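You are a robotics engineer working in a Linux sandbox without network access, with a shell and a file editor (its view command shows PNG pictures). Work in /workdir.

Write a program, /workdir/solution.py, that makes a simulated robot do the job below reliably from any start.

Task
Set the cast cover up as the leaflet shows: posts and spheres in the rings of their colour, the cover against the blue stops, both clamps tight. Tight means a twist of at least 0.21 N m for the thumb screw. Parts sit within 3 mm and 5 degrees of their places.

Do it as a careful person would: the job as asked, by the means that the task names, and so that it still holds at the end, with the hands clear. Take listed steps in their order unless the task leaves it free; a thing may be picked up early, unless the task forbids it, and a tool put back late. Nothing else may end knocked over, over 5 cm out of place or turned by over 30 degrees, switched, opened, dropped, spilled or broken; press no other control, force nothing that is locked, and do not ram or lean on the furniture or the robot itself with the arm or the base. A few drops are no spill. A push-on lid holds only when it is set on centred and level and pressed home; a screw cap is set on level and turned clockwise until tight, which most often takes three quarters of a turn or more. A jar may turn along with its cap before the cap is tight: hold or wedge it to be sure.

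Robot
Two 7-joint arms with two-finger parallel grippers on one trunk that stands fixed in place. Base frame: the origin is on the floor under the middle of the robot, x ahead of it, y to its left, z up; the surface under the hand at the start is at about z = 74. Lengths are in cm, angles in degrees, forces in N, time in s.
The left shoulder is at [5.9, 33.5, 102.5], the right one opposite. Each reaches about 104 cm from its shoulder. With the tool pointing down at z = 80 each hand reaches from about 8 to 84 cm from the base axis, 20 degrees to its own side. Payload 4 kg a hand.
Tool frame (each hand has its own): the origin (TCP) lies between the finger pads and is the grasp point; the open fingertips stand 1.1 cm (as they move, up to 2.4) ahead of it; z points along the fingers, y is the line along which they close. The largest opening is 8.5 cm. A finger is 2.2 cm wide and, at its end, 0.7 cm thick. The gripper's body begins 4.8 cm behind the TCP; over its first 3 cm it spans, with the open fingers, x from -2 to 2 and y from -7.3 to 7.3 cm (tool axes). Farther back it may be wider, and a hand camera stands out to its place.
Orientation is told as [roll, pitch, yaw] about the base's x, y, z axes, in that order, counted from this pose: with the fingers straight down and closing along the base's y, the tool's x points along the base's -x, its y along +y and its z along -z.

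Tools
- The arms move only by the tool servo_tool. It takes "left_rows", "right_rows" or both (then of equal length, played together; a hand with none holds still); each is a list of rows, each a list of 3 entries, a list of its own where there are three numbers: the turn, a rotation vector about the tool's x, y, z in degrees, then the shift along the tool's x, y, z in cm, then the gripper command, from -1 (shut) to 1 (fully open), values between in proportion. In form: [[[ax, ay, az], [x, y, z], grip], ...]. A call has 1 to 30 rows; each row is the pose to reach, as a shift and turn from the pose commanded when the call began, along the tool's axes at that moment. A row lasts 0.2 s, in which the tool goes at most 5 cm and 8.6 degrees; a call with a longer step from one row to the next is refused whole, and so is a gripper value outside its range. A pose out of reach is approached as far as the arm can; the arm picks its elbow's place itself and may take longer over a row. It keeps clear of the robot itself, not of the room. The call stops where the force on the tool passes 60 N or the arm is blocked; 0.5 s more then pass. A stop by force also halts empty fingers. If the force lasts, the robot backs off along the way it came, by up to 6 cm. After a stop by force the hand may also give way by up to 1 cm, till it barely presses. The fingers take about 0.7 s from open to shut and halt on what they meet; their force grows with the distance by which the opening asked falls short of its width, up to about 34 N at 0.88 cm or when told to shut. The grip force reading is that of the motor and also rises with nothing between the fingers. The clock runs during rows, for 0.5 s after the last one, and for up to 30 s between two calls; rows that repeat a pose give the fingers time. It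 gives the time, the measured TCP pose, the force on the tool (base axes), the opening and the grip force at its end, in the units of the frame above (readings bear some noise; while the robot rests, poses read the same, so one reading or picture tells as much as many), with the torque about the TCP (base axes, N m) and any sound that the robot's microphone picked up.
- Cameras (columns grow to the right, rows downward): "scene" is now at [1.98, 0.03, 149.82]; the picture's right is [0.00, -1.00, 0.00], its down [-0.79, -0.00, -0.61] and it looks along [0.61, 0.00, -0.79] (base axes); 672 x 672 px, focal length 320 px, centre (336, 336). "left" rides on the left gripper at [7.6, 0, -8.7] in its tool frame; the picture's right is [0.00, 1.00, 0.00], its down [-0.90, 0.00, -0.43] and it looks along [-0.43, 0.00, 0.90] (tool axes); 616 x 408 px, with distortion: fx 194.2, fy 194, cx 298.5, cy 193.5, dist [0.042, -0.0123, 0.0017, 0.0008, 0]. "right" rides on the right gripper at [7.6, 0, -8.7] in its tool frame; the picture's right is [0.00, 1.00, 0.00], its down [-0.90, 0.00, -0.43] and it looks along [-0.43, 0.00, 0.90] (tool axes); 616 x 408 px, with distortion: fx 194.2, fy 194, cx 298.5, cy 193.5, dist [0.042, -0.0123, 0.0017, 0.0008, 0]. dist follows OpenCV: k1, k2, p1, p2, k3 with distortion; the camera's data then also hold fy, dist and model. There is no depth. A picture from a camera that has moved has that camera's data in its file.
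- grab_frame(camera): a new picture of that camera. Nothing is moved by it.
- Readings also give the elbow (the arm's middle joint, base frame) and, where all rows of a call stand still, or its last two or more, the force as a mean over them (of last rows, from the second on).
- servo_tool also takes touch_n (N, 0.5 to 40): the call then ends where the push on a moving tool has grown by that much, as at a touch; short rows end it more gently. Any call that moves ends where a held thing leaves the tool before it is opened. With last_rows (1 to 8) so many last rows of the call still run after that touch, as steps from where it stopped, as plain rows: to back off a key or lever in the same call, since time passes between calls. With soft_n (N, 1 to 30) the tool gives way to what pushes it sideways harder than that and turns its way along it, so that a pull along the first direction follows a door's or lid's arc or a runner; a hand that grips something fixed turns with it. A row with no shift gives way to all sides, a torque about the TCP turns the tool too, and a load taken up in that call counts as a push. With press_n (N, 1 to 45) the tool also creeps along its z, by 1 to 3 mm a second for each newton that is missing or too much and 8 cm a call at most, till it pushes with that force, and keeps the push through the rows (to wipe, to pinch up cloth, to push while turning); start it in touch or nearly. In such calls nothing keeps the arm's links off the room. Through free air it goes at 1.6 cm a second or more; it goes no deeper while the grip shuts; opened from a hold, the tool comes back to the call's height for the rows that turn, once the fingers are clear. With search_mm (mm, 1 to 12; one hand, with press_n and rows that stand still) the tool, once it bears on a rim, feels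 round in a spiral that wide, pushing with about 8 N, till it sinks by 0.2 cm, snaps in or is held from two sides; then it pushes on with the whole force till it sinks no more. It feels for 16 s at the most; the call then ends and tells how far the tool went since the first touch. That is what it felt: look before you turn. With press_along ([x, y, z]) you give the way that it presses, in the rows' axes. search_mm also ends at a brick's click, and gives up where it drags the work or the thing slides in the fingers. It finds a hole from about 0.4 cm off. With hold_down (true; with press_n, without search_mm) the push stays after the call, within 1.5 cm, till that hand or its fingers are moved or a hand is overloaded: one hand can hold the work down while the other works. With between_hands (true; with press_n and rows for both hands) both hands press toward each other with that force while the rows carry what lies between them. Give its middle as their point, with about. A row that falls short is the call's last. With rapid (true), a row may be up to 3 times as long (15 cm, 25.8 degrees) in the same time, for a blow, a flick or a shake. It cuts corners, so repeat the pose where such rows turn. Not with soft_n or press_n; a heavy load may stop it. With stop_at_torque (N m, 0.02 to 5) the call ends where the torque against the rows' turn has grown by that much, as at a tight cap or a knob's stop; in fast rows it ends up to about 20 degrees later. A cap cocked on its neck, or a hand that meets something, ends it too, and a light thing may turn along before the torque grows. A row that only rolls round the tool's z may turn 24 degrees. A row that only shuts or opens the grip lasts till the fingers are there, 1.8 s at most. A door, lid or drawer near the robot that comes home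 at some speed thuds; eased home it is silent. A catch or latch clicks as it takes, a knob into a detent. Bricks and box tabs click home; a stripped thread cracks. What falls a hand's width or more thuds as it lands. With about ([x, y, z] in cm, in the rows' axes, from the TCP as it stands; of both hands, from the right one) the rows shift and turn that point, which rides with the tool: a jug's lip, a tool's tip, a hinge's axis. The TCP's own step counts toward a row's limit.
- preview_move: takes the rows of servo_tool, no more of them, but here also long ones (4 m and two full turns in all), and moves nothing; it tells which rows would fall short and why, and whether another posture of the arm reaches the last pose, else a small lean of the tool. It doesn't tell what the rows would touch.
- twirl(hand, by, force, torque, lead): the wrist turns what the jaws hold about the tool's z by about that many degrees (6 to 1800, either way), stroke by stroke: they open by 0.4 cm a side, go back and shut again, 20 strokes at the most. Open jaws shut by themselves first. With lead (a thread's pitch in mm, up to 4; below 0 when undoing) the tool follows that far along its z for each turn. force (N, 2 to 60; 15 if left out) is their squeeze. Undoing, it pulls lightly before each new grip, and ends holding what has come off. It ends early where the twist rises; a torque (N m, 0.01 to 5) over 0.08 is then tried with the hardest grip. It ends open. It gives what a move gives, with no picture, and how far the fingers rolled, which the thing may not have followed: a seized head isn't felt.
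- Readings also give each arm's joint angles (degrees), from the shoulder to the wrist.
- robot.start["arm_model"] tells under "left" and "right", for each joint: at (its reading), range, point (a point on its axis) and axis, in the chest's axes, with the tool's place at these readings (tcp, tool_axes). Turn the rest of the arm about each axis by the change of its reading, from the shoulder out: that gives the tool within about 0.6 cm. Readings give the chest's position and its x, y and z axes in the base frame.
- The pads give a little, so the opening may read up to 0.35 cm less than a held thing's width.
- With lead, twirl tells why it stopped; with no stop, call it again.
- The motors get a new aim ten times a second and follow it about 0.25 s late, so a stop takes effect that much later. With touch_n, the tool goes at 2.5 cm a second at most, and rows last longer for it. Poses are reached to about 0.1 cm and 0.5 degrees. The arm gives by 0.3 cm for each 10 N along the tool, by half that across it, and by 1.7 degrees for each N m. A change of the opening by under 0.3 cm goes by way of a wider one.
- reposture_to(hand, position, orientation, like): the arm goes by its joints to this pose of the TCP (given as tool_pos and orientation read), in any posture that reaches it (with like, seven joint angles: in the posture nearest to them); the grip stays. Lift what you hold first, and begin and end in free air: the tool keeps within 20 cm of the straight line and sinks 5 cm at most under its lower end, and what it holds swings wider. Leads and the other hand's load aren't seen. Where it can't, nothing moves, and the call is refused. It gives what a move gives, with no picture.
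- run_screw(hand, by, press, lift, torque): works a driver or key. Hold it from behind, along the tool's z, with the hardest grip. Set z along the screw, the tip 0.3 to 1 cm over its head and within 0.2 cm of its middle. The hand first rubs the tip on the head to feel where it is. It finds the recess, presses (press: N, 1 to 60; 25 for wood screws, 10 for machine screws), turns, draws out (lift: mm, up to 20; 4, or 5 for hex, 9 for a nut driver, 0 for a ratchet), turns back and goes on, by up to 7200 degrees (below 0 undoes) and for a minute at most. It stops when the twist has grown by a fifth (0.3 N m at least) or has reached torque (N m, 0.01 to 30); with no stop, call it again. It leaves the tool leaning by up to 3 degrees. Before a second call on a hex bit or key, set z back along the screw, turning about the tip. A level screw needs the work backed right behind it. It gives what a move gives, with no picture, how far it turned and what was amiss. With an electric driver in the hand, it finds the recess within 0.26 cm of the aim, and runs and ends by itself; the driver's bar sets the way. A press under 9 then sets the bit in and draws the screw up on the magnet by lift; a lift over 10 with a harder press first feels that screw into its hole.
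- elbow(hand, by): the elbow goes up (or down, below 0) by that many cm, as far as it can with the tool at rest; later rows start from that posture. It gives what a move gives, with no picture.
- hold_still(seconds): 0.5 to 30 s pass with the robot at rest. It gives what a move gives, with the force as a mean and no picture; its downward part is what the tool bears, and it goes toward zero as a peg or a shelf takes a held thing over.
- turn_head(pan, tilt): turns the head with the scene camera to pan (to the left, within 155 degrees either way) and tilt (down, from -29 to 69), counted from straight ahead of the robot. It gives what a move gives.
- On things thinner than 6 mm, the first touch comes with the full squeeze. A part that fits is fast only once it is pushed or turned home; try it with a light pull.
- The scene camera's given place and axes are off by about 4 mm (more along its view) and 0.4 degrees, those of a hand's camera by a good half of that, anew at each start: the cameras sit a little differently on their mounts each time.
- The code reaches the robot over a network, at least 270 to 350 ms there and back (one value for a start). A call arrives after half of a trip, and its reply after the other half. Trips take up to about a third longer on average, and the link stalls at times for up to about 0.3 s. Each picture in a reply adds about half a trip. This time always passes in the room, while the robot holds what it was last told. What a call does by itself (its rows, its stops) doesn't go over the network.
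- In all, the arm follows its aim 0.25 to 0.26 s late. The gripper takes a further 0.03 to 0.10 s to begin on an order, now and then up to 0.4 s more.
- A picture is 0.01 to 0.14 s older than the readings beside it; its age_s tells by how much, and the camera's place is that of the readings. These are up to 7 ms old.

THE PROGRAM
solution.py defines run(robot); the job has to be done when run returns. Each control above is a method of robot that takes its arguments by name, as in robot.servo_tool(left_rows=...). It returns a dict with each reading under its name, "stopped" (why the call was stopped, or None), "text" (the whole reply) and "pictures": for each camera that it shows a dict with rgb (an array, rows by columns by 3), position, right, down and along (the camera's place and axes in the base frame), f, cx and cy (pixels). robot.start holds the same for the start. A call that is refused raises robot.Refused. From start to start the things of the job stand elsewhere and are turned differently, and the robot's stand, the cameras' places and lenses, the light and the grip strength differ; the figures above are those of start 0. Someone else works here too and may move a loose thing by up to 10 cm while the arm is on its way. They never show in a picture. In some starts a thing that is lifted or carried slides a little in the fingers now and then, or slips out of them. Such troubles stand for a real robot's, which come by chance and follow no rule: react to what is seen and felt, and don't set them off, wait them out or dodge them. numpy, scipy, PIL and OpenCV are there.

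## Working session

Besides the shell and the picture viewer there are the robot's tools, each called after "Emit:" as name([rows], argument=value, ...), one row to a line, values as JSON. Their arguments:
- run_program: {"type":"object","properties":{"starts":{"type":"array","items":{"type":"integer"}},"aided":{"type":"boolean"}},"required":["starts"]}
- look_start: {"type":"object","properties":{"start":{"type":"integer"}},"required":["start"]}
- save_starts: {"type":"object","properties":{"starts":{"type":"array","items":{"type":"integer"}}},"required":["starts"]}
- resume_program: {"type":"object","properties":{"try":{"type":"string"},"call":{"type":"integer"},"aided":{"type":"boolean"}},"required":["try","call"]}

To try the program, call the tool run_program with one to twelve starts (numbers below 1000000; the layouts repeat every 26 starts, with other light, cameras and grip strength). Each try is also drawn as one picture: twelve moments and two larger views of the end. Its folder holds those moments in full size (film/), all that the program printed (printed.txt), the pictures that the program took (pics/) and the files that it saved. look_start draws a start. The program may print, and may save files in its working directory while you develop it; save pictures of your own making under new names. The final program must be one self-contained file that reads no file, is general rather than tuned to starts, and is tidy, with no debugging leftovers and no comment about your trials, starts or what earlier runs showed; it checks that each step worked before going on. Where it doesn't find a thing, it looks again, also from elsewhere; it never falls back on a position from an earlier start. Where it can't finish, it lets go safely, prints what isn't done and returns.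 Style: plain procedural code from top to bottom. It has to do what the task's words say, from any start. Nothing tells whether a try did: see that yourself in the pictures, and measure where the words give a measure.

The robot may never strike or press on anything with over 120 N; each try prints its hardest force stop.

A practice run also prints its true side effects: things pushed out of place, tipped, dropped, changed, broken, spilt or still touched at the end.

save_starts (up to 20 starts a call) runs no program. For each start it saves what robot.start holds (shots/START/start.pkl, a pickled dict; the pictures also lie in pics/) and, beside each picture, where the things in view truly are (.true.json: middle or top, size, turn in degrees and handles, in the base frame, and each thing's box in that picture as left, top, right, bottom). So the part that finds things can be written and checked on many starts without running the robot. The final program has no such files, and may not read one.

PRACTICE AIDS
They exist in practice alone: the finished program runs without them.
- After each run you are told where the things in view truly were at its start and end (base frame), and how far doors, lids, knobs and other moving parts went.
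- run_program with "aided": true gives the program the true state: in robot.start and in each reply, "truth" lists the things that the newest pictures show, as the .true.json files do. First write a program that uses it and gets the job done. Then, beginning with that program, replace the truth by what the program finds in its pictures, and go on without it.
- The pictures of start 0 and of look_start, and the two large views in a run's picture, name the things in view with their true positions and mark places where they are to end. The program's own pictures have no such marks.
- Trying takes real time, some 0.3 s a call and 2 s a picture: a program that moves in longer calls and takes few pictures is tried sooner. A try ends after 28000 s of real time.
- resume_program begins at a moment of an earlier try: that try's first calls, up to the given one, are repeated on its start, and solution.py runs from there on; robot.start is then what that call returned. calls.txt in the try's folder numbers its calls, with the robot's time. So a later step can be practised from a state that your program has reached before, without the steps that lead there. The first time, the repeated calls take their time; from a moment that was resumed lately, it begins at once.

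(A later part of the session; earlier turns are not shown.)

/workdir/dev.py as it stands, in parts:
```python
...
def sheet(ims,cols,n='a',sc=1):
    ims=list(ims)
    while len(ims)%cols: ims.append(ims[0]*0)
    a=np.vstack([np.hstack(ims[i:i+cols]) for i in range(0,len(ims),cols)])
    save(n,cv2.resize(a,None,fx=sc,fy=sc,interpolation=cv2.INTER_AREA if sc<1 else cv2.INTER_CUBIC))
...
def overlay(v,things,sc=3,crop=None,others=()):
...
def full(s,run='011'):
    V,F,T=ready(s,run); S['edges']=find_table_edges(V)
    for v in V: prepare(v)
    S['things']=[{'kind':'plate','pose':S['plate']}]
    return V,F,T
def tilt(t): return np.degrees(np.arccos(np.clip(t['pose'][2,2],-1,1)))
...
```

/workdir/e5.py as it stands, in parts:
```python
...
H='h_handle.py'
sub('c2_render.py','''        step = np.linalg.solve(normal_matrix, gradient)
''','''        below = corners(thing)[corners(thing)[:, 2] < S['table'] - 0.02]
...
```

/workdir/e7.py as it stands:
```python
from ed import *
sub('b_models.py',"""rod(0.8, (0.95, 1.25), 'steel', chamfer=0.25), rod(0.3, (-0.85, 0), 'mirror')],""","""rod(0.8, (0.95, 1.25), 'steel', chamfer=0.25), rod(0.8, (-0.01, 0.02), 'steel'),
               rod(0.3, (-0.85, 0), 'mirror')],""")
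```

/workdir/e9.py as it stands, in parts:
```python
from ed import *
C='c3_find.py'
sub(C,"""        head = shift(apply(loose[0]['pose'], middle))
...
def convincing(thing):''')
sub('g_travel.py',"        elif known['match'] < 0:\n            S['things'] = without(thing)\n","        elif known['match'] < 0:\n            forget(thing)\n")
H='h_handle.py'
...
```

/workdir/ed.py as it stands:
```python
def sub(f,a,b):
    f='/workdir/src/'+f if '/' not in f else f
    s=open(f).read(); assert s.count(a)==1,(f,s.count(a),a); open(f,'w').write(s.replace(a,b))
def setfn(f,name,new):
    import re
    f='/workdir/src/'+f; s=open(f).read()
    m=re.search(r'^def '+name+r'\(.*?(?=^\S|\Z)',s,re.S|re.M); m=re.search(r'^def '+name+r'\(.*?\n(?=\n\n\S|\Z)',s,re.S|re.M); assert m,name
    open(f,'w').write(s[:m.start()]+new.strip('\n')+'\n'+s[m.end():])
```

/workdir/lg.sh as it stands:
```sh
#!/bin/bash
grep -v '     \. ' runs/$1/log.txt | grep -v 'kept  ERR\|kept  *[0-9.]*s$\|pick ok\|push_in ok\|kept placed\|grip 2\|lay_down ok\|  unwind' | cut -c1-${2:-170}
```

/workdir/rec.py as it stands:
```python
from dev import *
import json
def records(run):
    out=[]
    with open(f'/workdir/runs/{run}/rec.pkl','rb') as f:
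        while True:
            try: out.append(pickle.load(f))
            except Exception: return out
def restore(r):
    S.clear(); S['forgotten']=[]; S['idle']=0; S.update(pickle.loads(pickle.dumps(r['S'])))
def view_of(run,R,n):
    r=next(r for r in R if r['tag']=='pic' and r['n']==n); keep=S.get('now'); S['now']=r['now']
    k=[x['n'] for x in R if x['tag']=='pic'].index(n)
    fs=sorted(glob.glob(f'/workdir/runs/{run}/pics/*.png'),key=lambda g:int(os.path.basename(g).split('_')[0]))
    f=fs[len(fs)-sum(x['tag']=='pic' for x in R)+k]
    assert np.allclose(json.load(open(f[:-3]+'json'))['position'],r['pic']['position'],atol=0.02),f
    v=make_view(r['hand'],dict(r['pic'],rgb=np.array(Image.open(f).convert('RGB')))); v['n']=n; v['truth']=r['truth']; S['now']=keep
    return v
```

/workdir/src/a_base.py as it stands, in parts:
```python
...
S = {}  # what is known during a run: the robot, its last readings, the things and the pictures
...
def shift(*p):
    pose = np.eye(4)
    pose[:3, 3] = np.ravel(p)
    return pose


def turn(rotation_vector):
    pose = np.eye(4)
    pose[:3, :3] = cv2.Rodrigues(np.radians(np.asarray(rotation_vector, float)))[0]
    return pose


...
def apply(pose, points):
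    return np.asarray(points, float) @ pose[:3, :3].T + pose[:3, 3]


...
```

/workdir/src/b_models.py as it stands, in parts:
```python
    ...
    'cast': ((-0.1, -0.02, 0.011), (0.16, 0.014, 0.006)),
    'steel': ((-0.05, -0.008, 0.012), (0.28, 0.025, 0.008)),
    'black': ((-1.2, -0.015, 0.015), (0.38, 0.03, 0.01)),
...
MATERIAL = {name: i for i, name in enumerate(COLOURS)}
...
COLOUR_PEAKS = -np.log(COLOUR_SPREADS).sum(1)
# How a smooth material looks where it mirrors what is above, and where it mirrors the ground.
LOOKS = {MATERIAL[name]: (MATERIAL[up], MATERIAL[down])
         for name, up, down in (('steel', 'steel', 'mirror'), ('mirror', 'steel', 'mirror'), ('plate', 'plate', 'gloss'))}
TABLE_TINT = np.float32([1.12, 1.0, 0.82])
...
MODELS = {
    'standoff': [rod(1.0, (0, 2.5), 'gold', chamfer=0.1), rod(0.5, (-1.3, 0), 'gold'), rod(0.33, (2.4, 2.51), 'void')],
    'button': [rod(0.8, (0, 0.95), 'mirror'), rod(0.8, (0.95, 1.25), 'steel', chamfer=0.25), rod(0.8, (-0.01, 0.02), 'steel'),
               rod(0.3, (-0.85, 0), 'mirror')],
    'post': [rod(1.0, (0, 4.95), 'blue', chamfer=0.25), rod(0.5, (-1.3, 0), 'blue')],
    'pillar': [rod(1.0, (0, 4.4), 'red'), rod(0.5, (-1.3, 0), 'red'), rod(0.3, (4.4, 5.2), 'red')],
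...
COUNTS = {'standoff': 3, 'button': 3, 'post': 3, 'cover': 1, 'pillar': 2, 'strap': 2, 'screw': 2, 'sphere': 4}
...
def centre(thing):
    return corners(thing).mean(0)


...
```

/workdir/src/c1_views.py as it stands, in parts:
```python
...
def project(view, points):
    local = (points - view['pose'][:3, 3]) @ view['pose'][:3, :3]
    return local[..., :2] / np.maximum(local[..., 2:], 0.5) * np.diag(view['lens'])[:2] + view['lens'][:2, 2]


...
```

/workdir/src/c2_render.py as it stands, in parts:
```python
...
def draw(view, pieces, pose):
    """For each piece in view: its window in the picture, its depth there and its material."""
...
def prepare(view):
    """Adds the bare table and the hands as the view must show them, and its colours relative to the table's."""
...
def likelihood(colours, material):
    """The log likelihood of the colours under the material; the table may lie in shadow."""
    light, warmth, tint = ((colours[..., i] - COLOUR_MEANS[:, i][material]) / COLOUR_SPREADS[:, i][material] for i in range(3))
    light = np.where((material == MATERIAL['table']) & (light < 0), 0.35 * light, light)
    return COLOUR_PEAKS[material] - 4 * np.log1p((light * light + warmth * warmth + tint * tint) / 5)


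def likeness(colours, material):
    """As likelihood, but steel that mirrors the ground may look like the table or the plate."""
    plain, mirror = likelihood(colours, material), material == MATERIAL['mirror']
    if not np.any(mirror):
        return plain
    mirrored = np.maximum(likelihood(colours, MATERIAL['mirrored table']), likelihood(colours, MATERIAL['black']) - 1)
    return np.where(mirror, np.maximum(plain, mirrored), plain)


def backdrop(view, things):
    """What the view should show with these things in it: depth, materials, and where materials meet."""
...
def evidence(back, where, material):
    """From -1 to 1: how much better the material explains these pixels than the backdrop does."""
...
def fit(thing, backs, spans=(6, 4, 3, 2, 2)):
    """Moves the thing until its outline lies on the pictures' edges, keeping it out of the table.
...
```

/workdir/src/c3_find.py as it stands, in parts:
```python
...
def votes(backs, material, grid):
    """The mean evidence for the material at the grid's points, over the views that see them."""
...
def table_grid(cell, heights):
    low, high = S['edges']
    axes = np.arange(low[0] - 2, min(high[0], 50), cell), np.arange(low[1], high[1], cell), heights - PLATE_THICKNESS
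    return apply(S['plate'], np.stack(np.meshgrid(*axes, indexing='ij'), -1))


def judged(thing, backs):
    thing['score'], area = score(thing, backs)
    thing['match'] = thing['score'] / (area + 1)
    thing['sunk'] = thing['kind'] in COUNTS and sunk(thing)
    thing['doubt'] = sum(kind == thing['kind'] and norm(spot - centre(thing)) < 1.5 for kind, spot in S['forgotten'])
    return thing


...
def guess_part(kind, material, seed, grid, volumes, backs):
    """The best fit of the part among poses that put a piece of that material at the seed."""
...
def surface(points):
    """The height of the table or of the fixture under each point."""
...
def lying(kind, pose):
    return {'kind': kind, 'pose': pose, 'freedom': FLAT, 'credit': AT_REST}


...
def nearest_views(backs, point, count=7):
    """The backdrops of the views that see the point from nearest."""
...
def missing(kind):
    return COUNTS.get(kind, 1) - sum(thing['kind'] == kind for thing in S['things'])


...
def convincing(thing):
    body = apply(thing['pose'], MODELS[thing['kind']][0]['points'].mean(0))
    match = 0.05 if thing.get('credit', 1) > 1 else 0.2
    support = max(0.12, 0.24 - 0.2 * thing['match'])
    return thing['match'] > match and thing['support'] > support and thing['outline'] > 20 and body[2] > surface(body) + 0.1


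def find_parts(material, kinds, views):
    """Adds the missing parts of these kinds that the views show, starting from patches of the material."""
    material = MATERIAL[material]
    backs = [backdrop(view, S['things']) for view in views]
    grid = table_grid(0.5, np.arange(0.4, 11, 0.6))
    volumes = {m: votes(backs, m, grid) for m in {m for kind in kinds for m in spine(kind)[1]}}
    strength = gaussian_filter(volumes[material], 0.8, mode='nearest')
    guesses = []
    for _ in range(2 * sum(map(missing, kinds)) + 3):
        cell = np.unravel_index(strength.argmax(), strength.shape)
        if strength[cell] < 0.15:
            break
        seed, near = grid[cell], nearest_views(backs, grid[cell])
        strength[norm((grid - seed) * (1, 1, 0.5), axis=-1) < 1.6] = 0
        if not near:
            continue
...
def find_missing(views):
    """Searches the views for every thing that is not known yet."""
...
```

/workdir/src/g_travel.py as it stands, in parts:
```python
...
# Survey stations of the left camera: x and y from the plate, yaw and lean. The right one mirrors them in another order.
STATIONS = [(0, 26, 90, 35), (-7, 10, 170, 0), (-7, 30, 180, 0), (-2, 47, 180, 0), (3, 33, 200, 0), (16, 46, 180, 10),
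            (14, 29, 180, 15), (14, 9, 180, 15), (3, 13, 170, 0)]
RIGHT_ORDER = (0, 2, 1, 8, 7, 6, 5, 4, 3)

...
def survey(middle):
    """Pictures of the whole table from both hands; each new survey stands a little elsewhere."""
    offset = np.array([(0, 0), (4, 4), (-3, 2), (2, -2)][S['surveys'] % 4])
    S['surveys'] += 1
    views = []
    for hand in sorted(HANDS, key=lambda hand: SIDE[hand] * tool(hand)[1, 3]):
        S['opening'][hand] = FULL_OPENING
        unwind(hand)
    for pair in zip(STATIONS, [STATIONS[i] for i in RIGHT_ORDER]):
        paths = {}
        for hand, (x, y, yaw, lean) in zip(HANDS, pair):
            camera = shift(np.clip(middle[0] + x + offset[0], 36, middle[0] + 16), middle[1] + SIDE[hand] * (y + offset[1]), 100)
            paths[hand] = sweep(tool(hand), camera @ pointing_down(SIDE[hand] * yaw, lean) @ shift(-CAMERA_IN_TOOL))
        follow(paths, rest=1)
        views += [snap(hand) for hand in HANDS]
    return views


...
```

View /workdir/v/a.png

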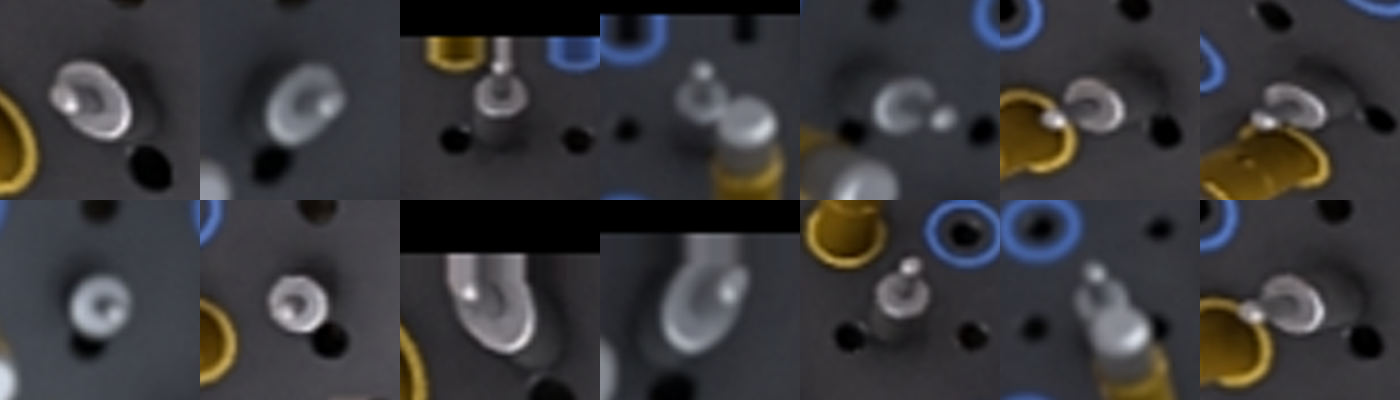

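```bash
cd /workdir && export OMP_NUM_THREADS=1 && ./lg.sh 019_start140 150 | head -70
```

```text
 31   46.8   found leaflet [25.72 -5.93 -1.6 ] t0 m0.87 s0.40
 31   46.8   found post rack [-6.   28.52 -1.6 ] t0 m0.93 s0.61
 31   46.8   found sphere rack [ -3.73 -29.07  -1.6 ] t0 m0.90 s0.63
 31   46.8   found strap rest [ 11.02 -28.55  -1.6 ] t0 m0.96 s0.58
 31   46.8   found cover [14.03 25.65 -1.6 ] t0 m0.94 s0.56
 31   46.8   found strap [ 6.73 -4.49  0.01] t0 m0.75 s0.60
 31   46.8   found strap [-1.8   3.46  0.01] t0 m0.71 s0.60
 31   46.8   found pillar [ -4.98 -15.64  -0.3 ] t0 m0.81 s0.68
 31   46.8   found pillar [ 14.73 -11.77  -0.3 ] t0 m0.86 s0.63
 31   46.8   found post [ 4.91 21.66 -0.61] t90 m0.91 s0.69
 31   46.8   found post [ 0.7  38.02 -0.6 ] t90 m0.92 s0.67
 31   46.8   found post [-3.5  39.11 -0.3 ] t0 m0.80 s0.53
 31   46.8   found standoff [-11.98  -2.51  -0.3 ] t0 m0.86 s0.68
 31   46.8   found standoff [-15.83  19.94  -0.3 ] t0 m0.84 s0.63
 31   46.8   found standoff [11.05 41.79 -0.3 ] t0 m0.84 s0.57
 31   46.8   found sphere [ -0.99 -41.65  -0.3 ] t0 m0.82 s0.56
 31   46.8   found sphere [ -6.63 -41.06  -0.3 ] t0 m0.83 s0.57
 31   46.8   found sphere [ -6.32 -29.08   0.4 ] t0 m0.26 s0.42
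 31   46.8   found sphere [ -1.12 -29.08   0.4 ] t0 m0.33 s0.37
 31   46.8   found screw [ 24.66 -38.68  -0.23] t81 m0.72 s0.50
 31   46.8   found screw [  3.68 -17.86   0.08] t96 m0.57 s0.40
 31   46.8   found button [-12.39  13.94  -0.75] t0 m0.54 s0.34
 31   46.8   found button [-9.57 42.74 -0.75] t0 m0.71 s0.33
 31   46.8   found button [16.35 24.9  -0.4 ] t93 m0.52 s0.16
 31   46.8 FIND 336s missing {}
 31   46.8 PLAN strap [-1.8   3.46  0.01] t0 left to [-0.26 49.51 -1.59]  cost 3.5 lean -20 -20 gap 0.90 0.6s
 49  111.9   revise strap [-0.38 49.41 -1.59] t0 moved [-0.12 -0.1   0.  ]   0.2s
 49  111.9 PLAN strap [ 6.73 -4.49  0.01] t0 right to [21.74 -3.49 -1.59]  cost 3.5 lean 10 10 gap 0.90 0.5s
 65  141.9   revise strap [21.82 -3.35 -1.59] t0 moved [0.08 0.14 0.  ]  ERR [-0.02  0.04  0.04] true tilt 0 0.2s
 65  141.9 PLAN standoff [-11.98  -2.51  -0.3 ] t0 right to [-4.  4.  0.]  cost 0.2 lean 0 0 gap 0.90 0.6s
 76  164.1 SEARCH
107  211.2   revise cover [14.01 25.6  -1.6 ] t0 moved [-0.01 -0.05  0.  ]  ERR [-0.03 -0.    0.08] true tilt 0 10.8s
107  211.2   revise screw [  3.7  -17.86   0.06] t95 moved [ 0.02  0.01 -0.03]   10.8s
107  211.2   found standoff [-2.12  7.08  1.  ] t90 m0.80 s0.66
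107  211.2 FIND 2s missing {}
107  211.2 PLAN standoff [-15.83  19.94  -0.3 ] t0 left to [-4.  4.  0.]  cost 0.2 lean 0 0 gap 0.90 1.4s
128  263.2 PLAN standoff [11.05 41.79 -0.3 ] t0 left to [4. 4. 0.]  cost 0.3 lean 10 10 gap 0.90 1.2s
144  294.5   FEEL
149  302.0 PLAN standoff [-2.12  7.08  1.  ] t90 left to [ 0. -4.  0.]  cost 3.3 lean 50 -40 gap 0.90 0.4s
172  343.8 PLAN button [-9.57 42.74 -0.75] t0 left to [-4.   4.   2.5]  cost 1.0 lean 0 0 gap 0.90 0.7s
192  380.6 PLAN button [-12.39  13.94  -0.75] t0 left to [4.  4.  2.5]  cost 1.5 lean 10 10 gap 0.90 0.7s
196  390.5   revise button [-12.55  14.03  -0.35] t180 moved [-0.16  0.09 -0.34]  ERR [-0.19  0.13  0.08] true tilt 0 0.4s
196  390.5 PLAN cover [14.01 25.6  -1.6 ] t0 left to [12.04 38.51 -1.6 ]  cost 0.2 lean 10 10 gap 0.90 19.4s
206  421.6   GO FAILED left [12.47 38.81 12.81] [15.1  1.8] [61. 59. -5.]
206  421.6 SEARCH
237  465.9   revise button [-12.39  13.92  -0.75] t0 moved [ 0.16 -0.11  0.34]  ERR [-0.03  0.02  0.08] true tilt 0 10.4s
237  465.9   found cover [14.16 25.66 -1.6 ] t0 m0.91 s0.54
237  465.9 FIND 4s missing {}
237  465.9 PLAN button [-12.39  13.92  -0.75] t0 left to [4.  4.  2.5]  cost 1.5 lean 10 10 gap 0.90 0.5s
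258  515.6 PLAN cover [14.16 25.66 -1.6 ] t0 left to [12.04 38.51 -1.6 ]  cost 0.2 lean 10 10 gap 0.90 3.6s
262  523.8   revise cover [14.15 25.68 -1.6 ] t0 moved [-0.01  0.02  0.  ]  ERR [-0.09  0.07  0.08] true tilt 0 0.7s
276  549.2 PLAN button [16.35 24.9  -0.4 ] t93 left to [-11.96  42.81  -0.8 ]  cost 8.0 lean 15 0 gap 0.90 3.3s
280  559.0   revise button [16.35 24.9  -0.4 ] t93 GONE   0.6s
280  559.0 FIND 7s missing {'button': 1}
280  559.0 SEARCH
311  607.4   found button [14.13 37.87 -0.75] t0 m0.52 s0.15
311  607.4 FIND 8s missing {}
311  607.4 PLAN cover [12.04 38.51 -1.6 ] t0 left to [ 5.04 55.51 -1.6 ]  cost 0.2 lean 10 10 gap 0.90 7.6s
327  660.5   revise cover [ 4.92 55.61 -1.6 ] t0 moved [-0.12  0.1   0.  ]  ERR [-0.12 -0.    0.08] true tilt 0 0.1s
327  660.5 PLAN button [14.13 37.87 -0.75] t0 left to [ 0.  -4.   2.5]  cost 1.6 lean 10 10 gap 0.90 0.5s
331  665.6   revise button [14.13 37.87 -0.75] t0 GONE   0.7s
331  665.6   found button [ 8.93 52.02  3.88] t109 m0.49 s0.17
331  665.6 FIND 3s missing {}
331  665.6 PLAN button [ 8.93 52.02  3.88] t109 left to [ 0.  -4.   2.5]  cost 5.6 lean -51 60 gap 0.50 0.3s
335  674.7   revise button [ 8.93 52.02  3.88] t109 GONE   1.1s
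335  674.7   revise cover [ 4.88 55.36 -1.6 ] t0 moved [-0.04 -0.24  0.  ]  ERR [-0.17 -0.24  0.08] true tilt 0 1.1s
335  674.7   found button [ 4.83 58.49  0.02] t92 m0.53 s0.21
335  674.7 FIND 5s missing {}
335  674.7 PLAN cover [ 4.88 55.36 -1.6 ] t0 left to [ 8.04 50.01 -1.6 ]  cost 0.2 lean 0 0 gap 0.90 5.0s
339  690.2   revise cover [ 4.91 55.64 -1.6 ] t0 moved [0.03 0.27 0.  ]  ERR [-0.14  0.03  0.08] true tilt 0 0.6s
```

```bash
cd /workdir && export OMP_NUM_THREADS=1 && cat > w2.py <<'E'
from rec import *
run='019_start140'; R=records(run); ims=[]
for n in (31,311):
    r=next(r for r in R if r['tag']=='find' and r['n']==n); restore(r)
    V=[prepare(view_of(run,R,k)) for k in r['views']]
    c=np.array([37.8,17.2,75.0])
    print(S['plate'][:3,3],S['edges'],apply(inv(S['plate']),c))
    backs=[backdrop(v,S['things']) for v in V]
    near=nearest_views(backs,c)
    for b in near:
        v=b['view']; m=project(v,c); h=30
        ims.append(cv2.resize(overlay(v,[],4,(m[0]-h,m[1]-h,m[0]+h,m[1]+h)),(200,200)))
    while len(ims)%7: ims.append(ims[0]*0)
    grid = table_grid(0.5, np.arange(0.4, 11, 0.6)); vol=votes(backs,MATERIAL['steel'],grid); st=gaussian_filter(vol,0.8,mode='nearest')
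    print('strength near',st[norm(grid-c,axis=-1)<1].max())
    k=judged(fit(lying('button',shift(37.8,17.2,74.85)),near),near); print([(q,round(float(k[q]),2)) for q in('score','match','support','outline')],k['pose'][:3,3])
    for _ in range(8 if n>31 else 0):
        cell = np.unravel_index(st.argmax(), st.shape); print(round(float(st[cell]),2),grid[cell]-S['plate'][:3,3]); st[norm((grid - grid[cell]) * (1, 1, 0.5), axis=-1) < 1.6] = 0
sheet(ims,7)
E
python w2.py
```

```text
[56.96 -9.01 75.63] [[-20.  -65. ]
 [ 39.5  64.5]] [-19.15  26.21  -0.63]
strength near 0.08260058
[('score', 2.84), ('match', 0.14), ('support', 0.17), ('outline', 308.0)] [37.7  17.21 74.85]
[56.96 -9.01 75.63] [[-20.  -65. ]
 [ 39.5  64.5]] [-19.15  26.21  -0.63]
strength near 0.073708534
[('score', 3.22), ('match', 0.15), ('support', 0.18), ('outline', 310.0)] [37.71 17.21 74.85]
0.26 [15.  40.  -0.6]
0.23 [ -9.  -12.    0.6]
0.23 [14.5 37.5  0. ]
0.22 [-9. 12.  0.]
0.14 [14.  36.   1.2]
0.13 [ 9. 40.  0.]
0.13 [ 8. 13.  0.]
0.12 [-4.  39.5  1.8]
```

View /workdir/v/a.png

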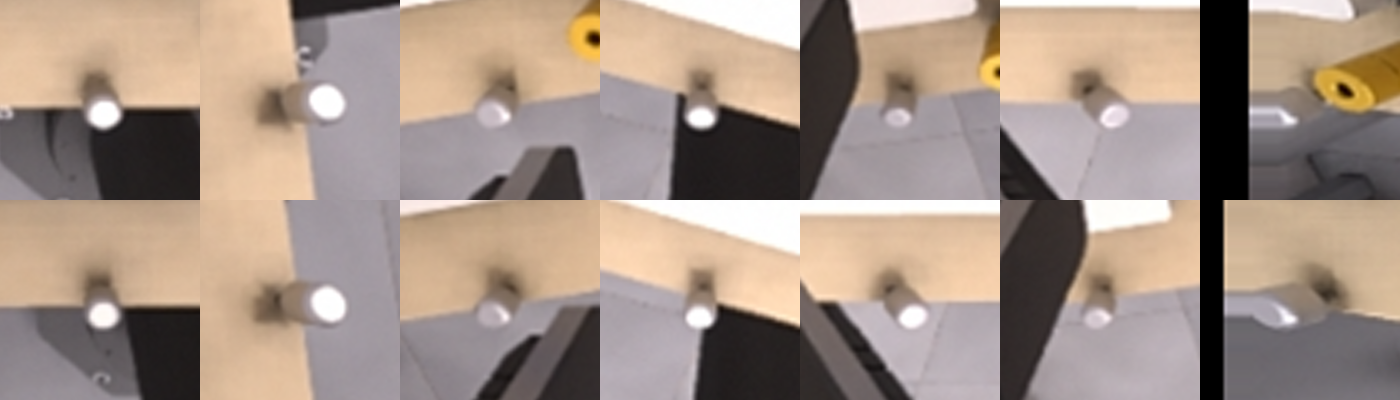

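```bash
cd /workdir && export OMP_NUM_THREADS=1 && cat > w3.py <<'E'
from rec import *
run='019_start83'; R=records(run); ims=[]
for n in (253,284):
    r=next(r for r in R if r['tag']=='find' and r['n']==n); restore(r)
    V=[prepare(view_of(run,R,k)) for k in r['views']]
    c=np.array([47.4,11.2,76.6])
    backs=[backdrop(v,S['things']) for v in V]
    near=nearest_views(backs,c)
    k=judged(fit(lying('button',shift(47.4,11.2,75.61+1.25)@turn(Y*180)),near),near); print([(q,round(float(k[q]),2)) for q in('score','match','support','outline')],k['pose'][:3,3])
    grid = table_grid(0.5, np.arange(0.4, 11, 0.6)); vol=votes(backs,MATERIAL['steel'],grid)
    i,j,_=np.unravel_index(norm(grid-c,axis=-1).argmin(),vol.shape)
    for z in range(2,7): print(grid[i,j,z,2]-75.61,vol[i-2:i+3,j-2:j+3,z].max(),vol[i-1:i+2,j-1:j+2,z].mean())
    for name,st in (('xy',gaussian_filter(vol,(0.8,0.8,0),mode='nearest')),('pos',gaussian_filter(np.maximum(vol,0),(0.8,0.8,0.5),mode='nearest'))):
      print(name)
      for _ in range(12):
        cell = np.unravel_index(st.argmax(), st.shape); print('  ',round(float(st[cell]),2),grid[cell]-S['plate'][:3,3]); st[norm((grid - grid[cell]) * (1, 1, 0.5), axis=-1) < 1.6] = 0
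    volumes={MATERIAL['steel']:vol}
    g=guess_part('button',MATERIAL['steel'],grid[i,j,4],grid,volumes,near); print([(q,round(float(g[q]),2)) for q in('score','match','support','outline')],g['pose'][:3,3],tilt(g),convincing(g))
    for b in near[:4]:
        v=b['view']; L=draw(v,MODELS['button'],k['pose']); d=b['depth'].copy(); m=np.full(d.shape,-1); M=m.copy()
        for i,(w,dist,mat) in enumerate(L):
            nr=dist<d[w]; d[w][nr]=dist[nr]; m[w][nr]=i; M[w][nr]=mat[nr]
        for i in range(len(L)):
            kk=m==i
            if kk.sum()>5: 
                cc=v['colour'][kk]; print(i,kk.sum(),np.round(cc.mean(0)*100,1),np.round(cc.std(0)*100,1),round(float(evidence(b,np.nonzero(kk),M[kk]).mean()),2),np.unique(b['materials'][kk]))
E
python w3.py
```

```text
[('score', -0.1), ('match', -0.0), ('support', 0.33), ('outline', 392.0)] [47.36 11.25 76.86]
0.00410448471670577 -0.10696397 -0.6259097
0.6041044847167001 0.35199142 -0.18429479
1.2041044847167086 0.6642303 0.17351133
1.804104484716703 0.022092013 -0.26735318
2.4041044847167115 -0.08552505 -0.57878864
xy
   0.43 [-9.01 12.    0.  ]
   0.43 [ -8.99 -12.     0.  ]
   0.41 [ 7.99 13.    0.  ]
   0.3 [-7.51 13.    0.  ]
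   0.23 [17.49 31.01 -0.6 ]
   0.22 [ 8. 11.  0.]
   0.2 [ -6.99 -12.     0.  ]
   0.17 [-0.  8.  0.]
   0.14 [ 14.01 -30.49  -1.2 ]
   0.12 [15.99 32.01 -0.6 ]
   0.11 [ 0. -8.  0.]
   0.1 [-15.01  14.49   6.6 ]
pos
   0.41 [-9.01 12.    0.  ]
   0.4 [ -8.99 -12.     0.  ]
   0.38 [ 7.99 13.    0.  ]
   0.31 [-0.  8.  0.]
   0.3 [ 8. 11.  0.]
   0.3 [ -6.99 -12.     0.  ]
   0.29 [-7.01 12.    0.  ]
   0.29 [  9.01 -12.     0.  ]
   0.28 [  7.01 -12.     0.  ]
   0.27 [ 0. -8.  0.]
   0.24 [5.  0.  1.2]
   0.24 [-8.01 13.5   0.  ]
[('score', -0.1), ('match', -0.0), ('support', 0.33), ('outline', 388.0)] [47.36 11.26 76.86] 180.0 False
0 98 [-94.8  -3.1   1.7] [40.5  0.9  0.5] -0.17 [1]
1 6 [-128.6   -3.5    1.8] [19.1  1.4  0.3] 0.04 [1]
2 141 [-13.8  -3.    1.2] [18.2  0.6  0.2] 0.73 [1]
3 72 [-25.3  -3.1   1.3] [27.2  1.   0.5] 0.14 [1]
0 94 [-79.8  -3.7   1.3] [40.1  0.9  0.4] -0.23 [1]
2 138 [-18.4  -3.5   1.4] [17.6  0.5  0.3] 0.59 [1]
3 63 [-27.6  -3.2   1.7] [22.   0.6  0.3] 0.07 [1]
0 75 [-92.   -2.7   2.2] [36.2  0.6  0.8] -0.3 [1]
2 61 [-35.2  -2.2   1.5] [18.4  0.6  0.3] 0.43 [1]
3 26 [-54.2  -2.    1.6] [21.1  0.5  0.4] -0.31 [1]
0 60 [-79.9  -3.7   2.7] [37.9  0.9  1. ] -0.51 [1]
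2 52 [-37.1  -3.5   1.7] [13.   0.4  0.2] 0.08 [1]
3 36 [-38.6  -3.1   1.6] [18.3  0.7  0.3] -0.14 [1]
[('score', 4.14), ('match', 0.18), ('support', 0.39), ('outline', 365.0)] [47.35 11.26 76.86]
0.00410448471670577 -0.05583449 -0.4219705
0.6041044847167001 0.5850567 -0.031090094
1.2041044847167086 0.67916775 0.2521948
1.804104484716703 0.38030323 -0.09277044
2.4041044847167115 -0.06978579 -0.47238195
xy
   0.43 [ -8.99 -12.     0.  ]
   0.42 [-9.01 12.    0.  ]
   0.37 [ 7.99 13.    0.  ]
   0.31 [-7.51 13.    0.  ]
   0.21 [17.49 31.01 -0.6 ]
   0.19 [ -6.99 -12.     0.  ]
   0.18 [ 8. 11.  0.]
   0.17 [5.5 0.  1.2]
   0.16 [-0.  8.  0.]
   0.16 [ 0. -8.  0.]
   0.12 [15.49 32.51  0.  ]
   0.11 [  1.01 -29.5    0.6 ]
pos
   0.41 [-9.01 12.    0.  ]
   0.41 [ -8.99 -12.     0.  ]
   0.35 [ 7.99 13.    0.  ]
   0.32 [-0.  8.  0.]
   0.32 [ 0. -8.  0.]
   0.31 [ -6.99 -12.     0.  ]
   0.31 [-7.51 13.    0.  ]
   0.3 [ 8. 11.  0.]
   0.29 [  8. -11.   0.]
   0.27 [  8.01 -13.     0.  ]
   0.27 [5.  0.  1.2]
   0.26 [-2.52 46.    1.2 ]
[('score', 4.87), ('match', 0.22), ('support', 0.41), ('outline', 366.0)] [47.35 11.27 76.79] 178.29007352312266 True
0 40 [-66.6  -5.5   1.7] [35.4  1.3  0.5] -0.47 [1]
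2 93 [ 3.3 -4.3  1.3] [17.3  0.5  0.2] 0.77 [1]
3 37 [-7.2 -4.3  1.5] [17.5  0.8  0.1] 0.38 [1]
0 42 [-84.8  -2.6   2. ] [36.4  0.5  0.8] -0.23 [1]
2 93 [-9.2 -3.5  1.3] [20.2  0.5  0.4] 0.68 [1]
3 36 [-15.6  -2.9   1.4] [24.9  0.5  0.3] 0.29 [1]
0 120 [-83.3  -3.7   1.3] [40.6  0.7  0.6] -0.25 [1]
1 8 [-119.8   -4.2    1.4] [23.6  0.5  0.5] -0.09 [1]
2 142 [-10.2  -3.1   1.3] [16.4  0.5  0.3] 0.75 [1]
3 61 [-25.8  -3.1   1.4] [27.6  0.9  0.4] -0.0 [1]
0 122 [-76.9  -4.2   1.5] [35.5  0.9  0.5] -0.44 [1]
1 6 [-117.1   -4.8    1.5] [19.   0.4  0.5] -0.24 [1]
2 165 [-18.8  -3.4   1.6] [17.8  0.5  0.3] 0.55 [1]
3 91 [-25.4  -2.9   1.6] [22.3  0.9  0.4] 0.09 [1]
```

```bash
cd /workdir && export OMP_NUM_THREADS=1 && ./lg.sh 019_start223 170 | grep -n 'pillar\|rack\|rest\|leaflet' | head -24; cat > w4.py <<'E'
from rec import *
run='019_start223'; R=records(run); ims=[]
F=[r for r in R if r['tag']=='find']
print([r['n'] for r in F])
for r in (F[0],F[-1]):
    restore(r)
    V=[prepare(view_of(run,R,k)) for k in r['views']]
    print({(tuple(x['centre']),x['tilt']) for v in V for x in v['truth'] or [] if 'pillar' in x['name']})
    c=np.array([90.8,-22.4,75.5])
    backs=[backdrop(v,S['things']) for v in V]
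    for b in nearest_views(backs,c,4):
        v=b['view']; m=project(v,c); h=70
        ims.append(cv2.resize(overlay(v,[],2,(m[0]-h,m[1]-h,m[0]+h,m[1]+h)),(280,280)))
    while len(ims)%4: ims.append(ims[0]*0)
sheet(ims,4)
E
python w4.py
```

```text
1: 31   40.1   found leaflet [25.46 -1.13 -1.6 ] t0 m0.88 s0.40
2: 31   40.1   found post rack [-7.71 26.45 -1.6 ] t0 m0.94 s0.61
3: 31   40.1   found sphere rack [ -4.02 -28.52  -1.6 ] t0 m0.94 s0.70
4: 31   40.1   found strap rest [ 10.98 -28.55  -1.6 ] t0 m0.96 s0.61
8: 31   40.1   found pillar [-15.35 -15.69  -0.3 ] t0 m0.76 s0.64
9: 31   40.1   found pillar [ 34.56 -28.48  -0.6 ] t90 m0.80 s0.72
52:338  661.5 PLAN pillar [-15.35 -15.69  -0.3 ] t0 right to [ -0.01 -12.     0.  ]  cost 0.0 lean 0 0 gap 0.90 0.4s
53:362  705.7 PLAN pillar NONE ['pillar [ 34.56 -28.48  -0.6 ] t90']
55:393  762.1   revise pillar [ 34.36 -28.39  -0.6 ] t90 moved [-0.2   0.32  0.  ]   8.7s
57:393  762.1 PLAN pillar NONE ['pillar [ 34.36 -28.39  -0.6 ] t90']
60:424  822.3 PLAN pillar NONE ['pillar [ 34.36 -28.39  -0.6 ] t90']
62:455  883.9   revise pillar [ 34.38 -28.52  -0.6 ] t90 moved [ 0.   -0.51  0.  ]   6.1s
64:455  883.9 PLAN pillar NONE ['pillar [ 34.38 -28.52  -0.6 ] t90']
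66:486  951.0   revise pillar [ 34.45 -28.46  -0.6 ] t90 moved [0.09 0.21 0.  ]   6.6s
68:486  951.0 PLAN pillar NONE ['pillar [ 34.45 -28.46  -0.6 ] t90']
70:517 1013.9   revise pillar [ 34.38 -28.39  -0.6 ] t90 moved [-0.07  0.32  0.  ]   7.3s
72:517 1013.9 PLAN pillar NONE ['pillar [ 34.38 -28.39  -0.6 ] t90']
75:548 1077.2 PLAN pillar NONE ['pillar [ 34.38 -28.39  -0.6 ] t90']
77:579 1136.3   revise pillar [ 34.39 -28.53  -0.6 ] t90 moved [-0.   -0.54  0.  ]   7.6s
79:579 1136.3 PLAN pillar NONE ['pillar [ 34.39 -28.53  -0.6 ] t90']
81:610 1195.8   revise pillar [ 34.44 -28.48  -0.6 ] t90 moved [0.06 0.2  0.  ]   9.7s
84:610 1195.8 PLAN pillar NONE ['pillar [ 34.44 -28.48  -0.6 ] t90']
86:641 1259.9   revise pillar [ 34.35 -28.4   -0.6 ] t90 moved [-0.09  0.32  0.  ]   5.7s
88:641 1259.9 PLAN pillar NONE ['pillar [ 34.35 -28.4   -0.6 ] t90']
[31, 393, 424, 455, 486, 517, 548, 579, 610, 641, 672, 703, 734, 765, 796, 827, 858, 889]
{((41.7, -9.7, 77.3), 0), ((90.8, -22.4, 77.3), 0)}
{((57.0, -6.0, 77.6), 0), ((90.8, -22.4, 77.3), 0)}
```

View /workdir/v/a.png

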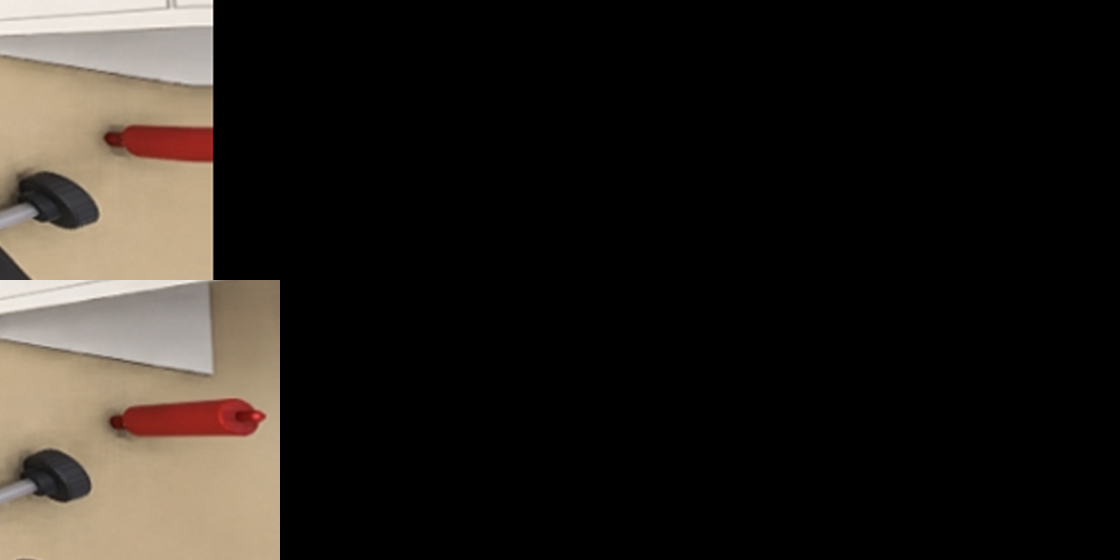

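```bash
cd /workdir && grep -h 'found' runs/01[5-9]*/log.txt | awk '{s=substr($NF,2); m=substr($(NF-1),2); if (s<0.30 || m<0.25) print}' | cut -c1-100 | sort -k4,4 | head -70; grep -c found runs/01[5-9]*/log.txt | tr '\n' ' '
```

```text
 31   39.6   found button [-18.43   2.3   -0.75] t0 m0.47 s0.22
 31   46.8   found button [16.35 24.9  -0.4 ] t93 m0.52 s0.16
 31   48.4   found button [ 4.78 17.42 -0.8 ] t90 m0.85 s0.28
 31   49.8   found button [ -3.03 -25.24   0.4 ] t0 m0.16 s0.28
270  561.3   found button [-19.    35.69  -0.75] t0 m0.36 s0.19
311  607.4   found button [14.13 37.87 -0.75] t0 m0.52 s0.15
331  665.6   found button [ 8.93 52.02  3.88] t109 m0.49 s0.17
335  674.7   found button [ 4.83 58.49  0.02] t92 m0.53 s0.21
417  845.0   found button [ 9.2  49.63 -0.08] t96 m0.49 s0.18
 31   39.6   found screw [-13.73 -25.98  -0.23] t81 m0.63 s0.29
 31   42.2   found screw [ -3.91 -17.45  -0.24] t81 m0.73 s0.26
820 1540.3   found screw [13.85 -6.88  1.12] t134 m0.36 s0.25
993 1914.1   found screw [13.89 -6.83  1.12] t136 m0.36 s0.24
 31   42.2   found sphere [ -1.45 -28.49   0.4 ] t0 m0.26 s0.28
 31   49.8   found sphere [ 20.25 -32.3    0.1 ] t89 m0.39 s0.18
runs/016_start2/log.txt:11 runs/017_start18/log.txt:24 runs/017_start20/log.txt:24 runs/017_start22/log.txt:25 runs/017_start24/log.txt:26 runs/018_start1/log.txt:25 runs/018_start12/log.txt:25 runs/018_start21/log.txt:24 runs/018_start8/log.txt:27 runs/019_start113/log.txt:27 runs/019_start140/log.txt:30 runs/019_start167/log.txt:24 runs/019_start195/log.txt:25 runs/019_start223/log.txt:24 runs/019_start29/log.txt:27 runs/019_start56/log.txt:24 runs/019_start83/log.txt:24 
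```

```bash
cd /workdir && export OMP_NUM_THREADS=1 && cat > w5.py <<'E'
from rec import *
run='019_start140'; R=records(run); ims=[];im2=[]
r=next(r for r in R if r['tag']=='find' and r['n']==311); restore(r)
V=[prepare(view_of(run,R,k)) for k in r['views']]
cov=next(t for t in S['things'] if t['kind']=='cover'); c=centre(cov)
backs=[backdrop(v,S['things']) for v in V]
for b in nearest_views(backs,c,4):
    v=b['view']; m=project(v,c).astype(int); h=80
    ims.append(cv2.resize(overlay(v,[],2,(m[0]-h,m[1]-h,m[0]+h,m[1]+h)),(320,320)))
    e=evidence(b,np.s_[:,:],MATERIAL['steel']); E=np.dstack([np.clip(e,0,1)*255,np.clip(-e,0,1)*120,np.clip(evidence(b,np.s_[:,:],MATERIAL['mirror']),0,1)*255]).astype(np.float32)
    im2.append(cv2.resize(overlay(dict(v,rgb=E),[],2,(m[0]-h,m[1]-h,m[0]+h,m[1]+h)),(320,320)))
    k=cv2.erode(np.uint8(b['materials']==MATERIAL['cast']),np.ones((3,3)))>0; cc=v['colour'][k]; print(np.percentile(cc,[2,10,50,90,98],axis=0).T*100)
sheet(ims+im2,4)
E
python w5.py
```

```text
[[-55.37  -5.82  15.95  26.81  29.71]
 [ -2.43  -2.19  -1.72  -0.94   0.73]
 [  0.11   0.25   0.53   0.8    1.08]]
[[-73.14 -38.55 -10.86  -0.96   4.31]
 [ -2.02  -1.74  -1.11  -0.27   1.91]
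 [  0.4    0.56   0.83   1.13   1.32]]
[[-68.85 -44.12  -4.74  -0.03   2.16]
 [ -1.92  -1.6   -1.19  -0.07   6.54]
 [  0.09   0.54   0.8    1.03   1.21]]
[[-77.18 -49.94  -5.48  -0.14   3.48]
 [ -1.94  -1.69  -1.27   0.62   7.45]
 [ -0.07   0.49   0.76   1.03   1.32]]
```

View /workdir/v/a.png

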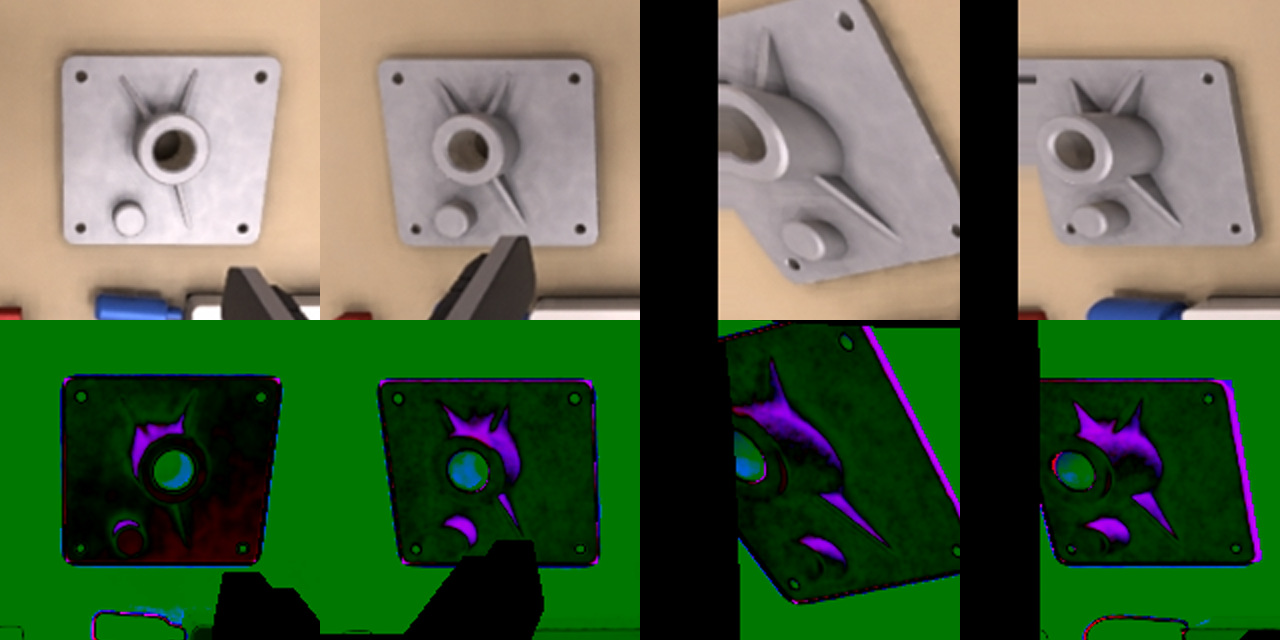

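```bash
cd /workdir && export OMP_NUM_THREADS=1 && cp -r src old/src_019 && python - <<'E'
from ed import *
sub('b_models.py',"""    'steel': ((-0.05,""","""    'cast side': ((-0.42, -0.01, 0.008), (0.24, 0.018, 0.006)),
    'steel': ((-0.05,""")
sub('b_models.py',"""LOOKS = {MATERIAL[name]: (MATERIAL[up], MATERIAL[down])
         for name, up, down in (('steel', 'steel', 'mirror'), ('mirror', 'steel', 'mirror'), ('plate', 'plate', 'gloss'))}""",
"""LOOKS = {MATERIAL[name]: (MATERIAL[up], MATERIAL[down]) for name, up, down in
         (('steel', 'steel', 'mirror'), ('mirror', 'steel', 'mirror'), ('plate', 'plate', 'gloss'), ('cast', 'cast', 'cast side'))}""")
sub('b_models.py',"# How a smooth material looks where it mirrors what is above, and where it mirrors the ground.","# How a metal looks where it mirrors what is above, and where it mirrors the ground.")
sub('c2_render.py',"""    mirrored = np.maximum(likelihood(colours, MATERIAL['mirrored table']), likelihood(colours, MATERIAL['black']) - 1)
""","""    mirrored = np.max([likelihood(colours, MATERIAL[name]) - malus for name, malus in (('mirrored table', 0), ('black', 1), ('plate', 0.7))], axis=0)
""")
sub('c3_find.py',"""    strength = gaussian_filter(volumes[material], 0.8, mode='nearest')
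""","""    free = grid[..., 2] > surface(grid[:, :, 0])[..., None] + 0.3
    strength = gaussian_filter(np.maximum(volumes[material], 0) * free, (0.8, 0.8, 0.5), mode='nearest') * free
""")
sub('g_travel.py',"""STATIONS = [(0, 26, 90, 35), (-7, 10, 170, 0), (-7, 30, 180, 0), (-2, 47, 180, 0), (3, 33, 200, 0), (16, 46, 180, 10),
            (14, 29, 180, 15), (14, 9, 180, 15), (3, 13, 170, 0)]
RIGHT_ORDER = (0, 2, 1, 8, 7, 6, 5, 4, 3)""","""STATIONS = [(0, 26, 90, 35), (-12, 10, 170, 0), (-19, 28, 180, 0), (-9, 47, 180, 0), (-1, 33, 200, 0), (14, 46, 180, 25),
            (21, 30, 180, 40), (12, 26, 180, 15), (14, 9, 180, 20), (0, 13, 170, 0)]
RIGHT_ORDER = (0, 2, 1, 9, 8, 7, 6, 5, 4, 3)""")
sub('g_travel.py',"camera = shift(np.clip(middle[0] + x + offset[0], 36, middle[0] + 16),","camera = shift(np.clip(middle[0] + x + offset[0], 36, 62 + 0.45 * lean),")
E
cat > w6.py <<'E'
from rec import *
for run,n in eval(sys.argv[1]):
    R=records(run); r=next(r for r in R if r['tag']=='find' and r['n']==n); restore(r)
    V=[prepare(view_of(run,R,k)) for k in r['views']]; old=list(S['things']); t0=time.time(); find_missing(V)
    print(run,n,'%.0f s'%(time.time()-t0),{k:missing(k) for k in COUNTS if missing(k)})
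    for t in S['things']:
        if not any(t is o for o in old): print('   ',t['kind'],t['pose'][:3,3]-S['plate'][:3,3],'t%.0f m%.2f s%.2f'%(tilt(t),t['match'],t['support']),flush=True)
E
(python w6.py "[('019_start83',n) for n in (253,284,315,346)]" > v/o1.txt 2>&1 &); python w6.py "[('019_start140',n) for n in (311,331,335,417)]"; sleep 20; cat v/o1.txt; grep FIND runs/019_start140/log.txt | cut -c1-50 | head -20
```

```text
019_start140 311 21 s {'button': 1}
019_start140 331 5 s {'button': 1}
019_start140 335 2 s {}
    button [ 4.73 15.8   0.8 ] t90 m0.09 s0.24
019_start140 417 20 s {'button': 1}
019_start83 253 10 s {}
    button [5.37 0.23 1.25] t180 m0.11 s0.29
019_start83 284 8 s {}
    button [5.35 0.24 1.25] t180 m0.25 s0.34
019_start83 315 8 s {}
    button [5.38 0.22 1.25] t180 m0.31 s0.37
019_start83 346 12 s {}
    button [5.37 0.22 1.25] t180 m0.20 s0.35
 31   46.8 FIND 336s missing {}
107  211.2 FIND 2s missing {}
237  465.9 FIND 4s missing {}
280  559.0 FIND 7s missing {'button': 1}
311  607.4 FIND 8s missing {}
331  665.6 FIND 3s missing {}
335  674.7 FIND 5s missing {}
355  720.2 FIND 1s missing {'button': 1}
386  771.3 FIND 21s missing {'button': 1}
417  845.0 FIND 7s missing {}
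437  906.2 FIND 2s missing {'button': 1}
468  951.4 FIND 20s missing {'button': 1}
499 1022.1 FIND 22s missing {'button': 1}
530 1094.3 FIND 22s missing {'button': 1}
561 1166.5 FIND 18s missing {'button': 1}
592 1235.0 FIND 16s missing {'button': 1}
623 1301.7 FIND 17s missing {'button': 1}
654 1369.2 FIND 16s missing {'button': 1}
685 1437.4 FIND 16s missing {'button': 1}
```

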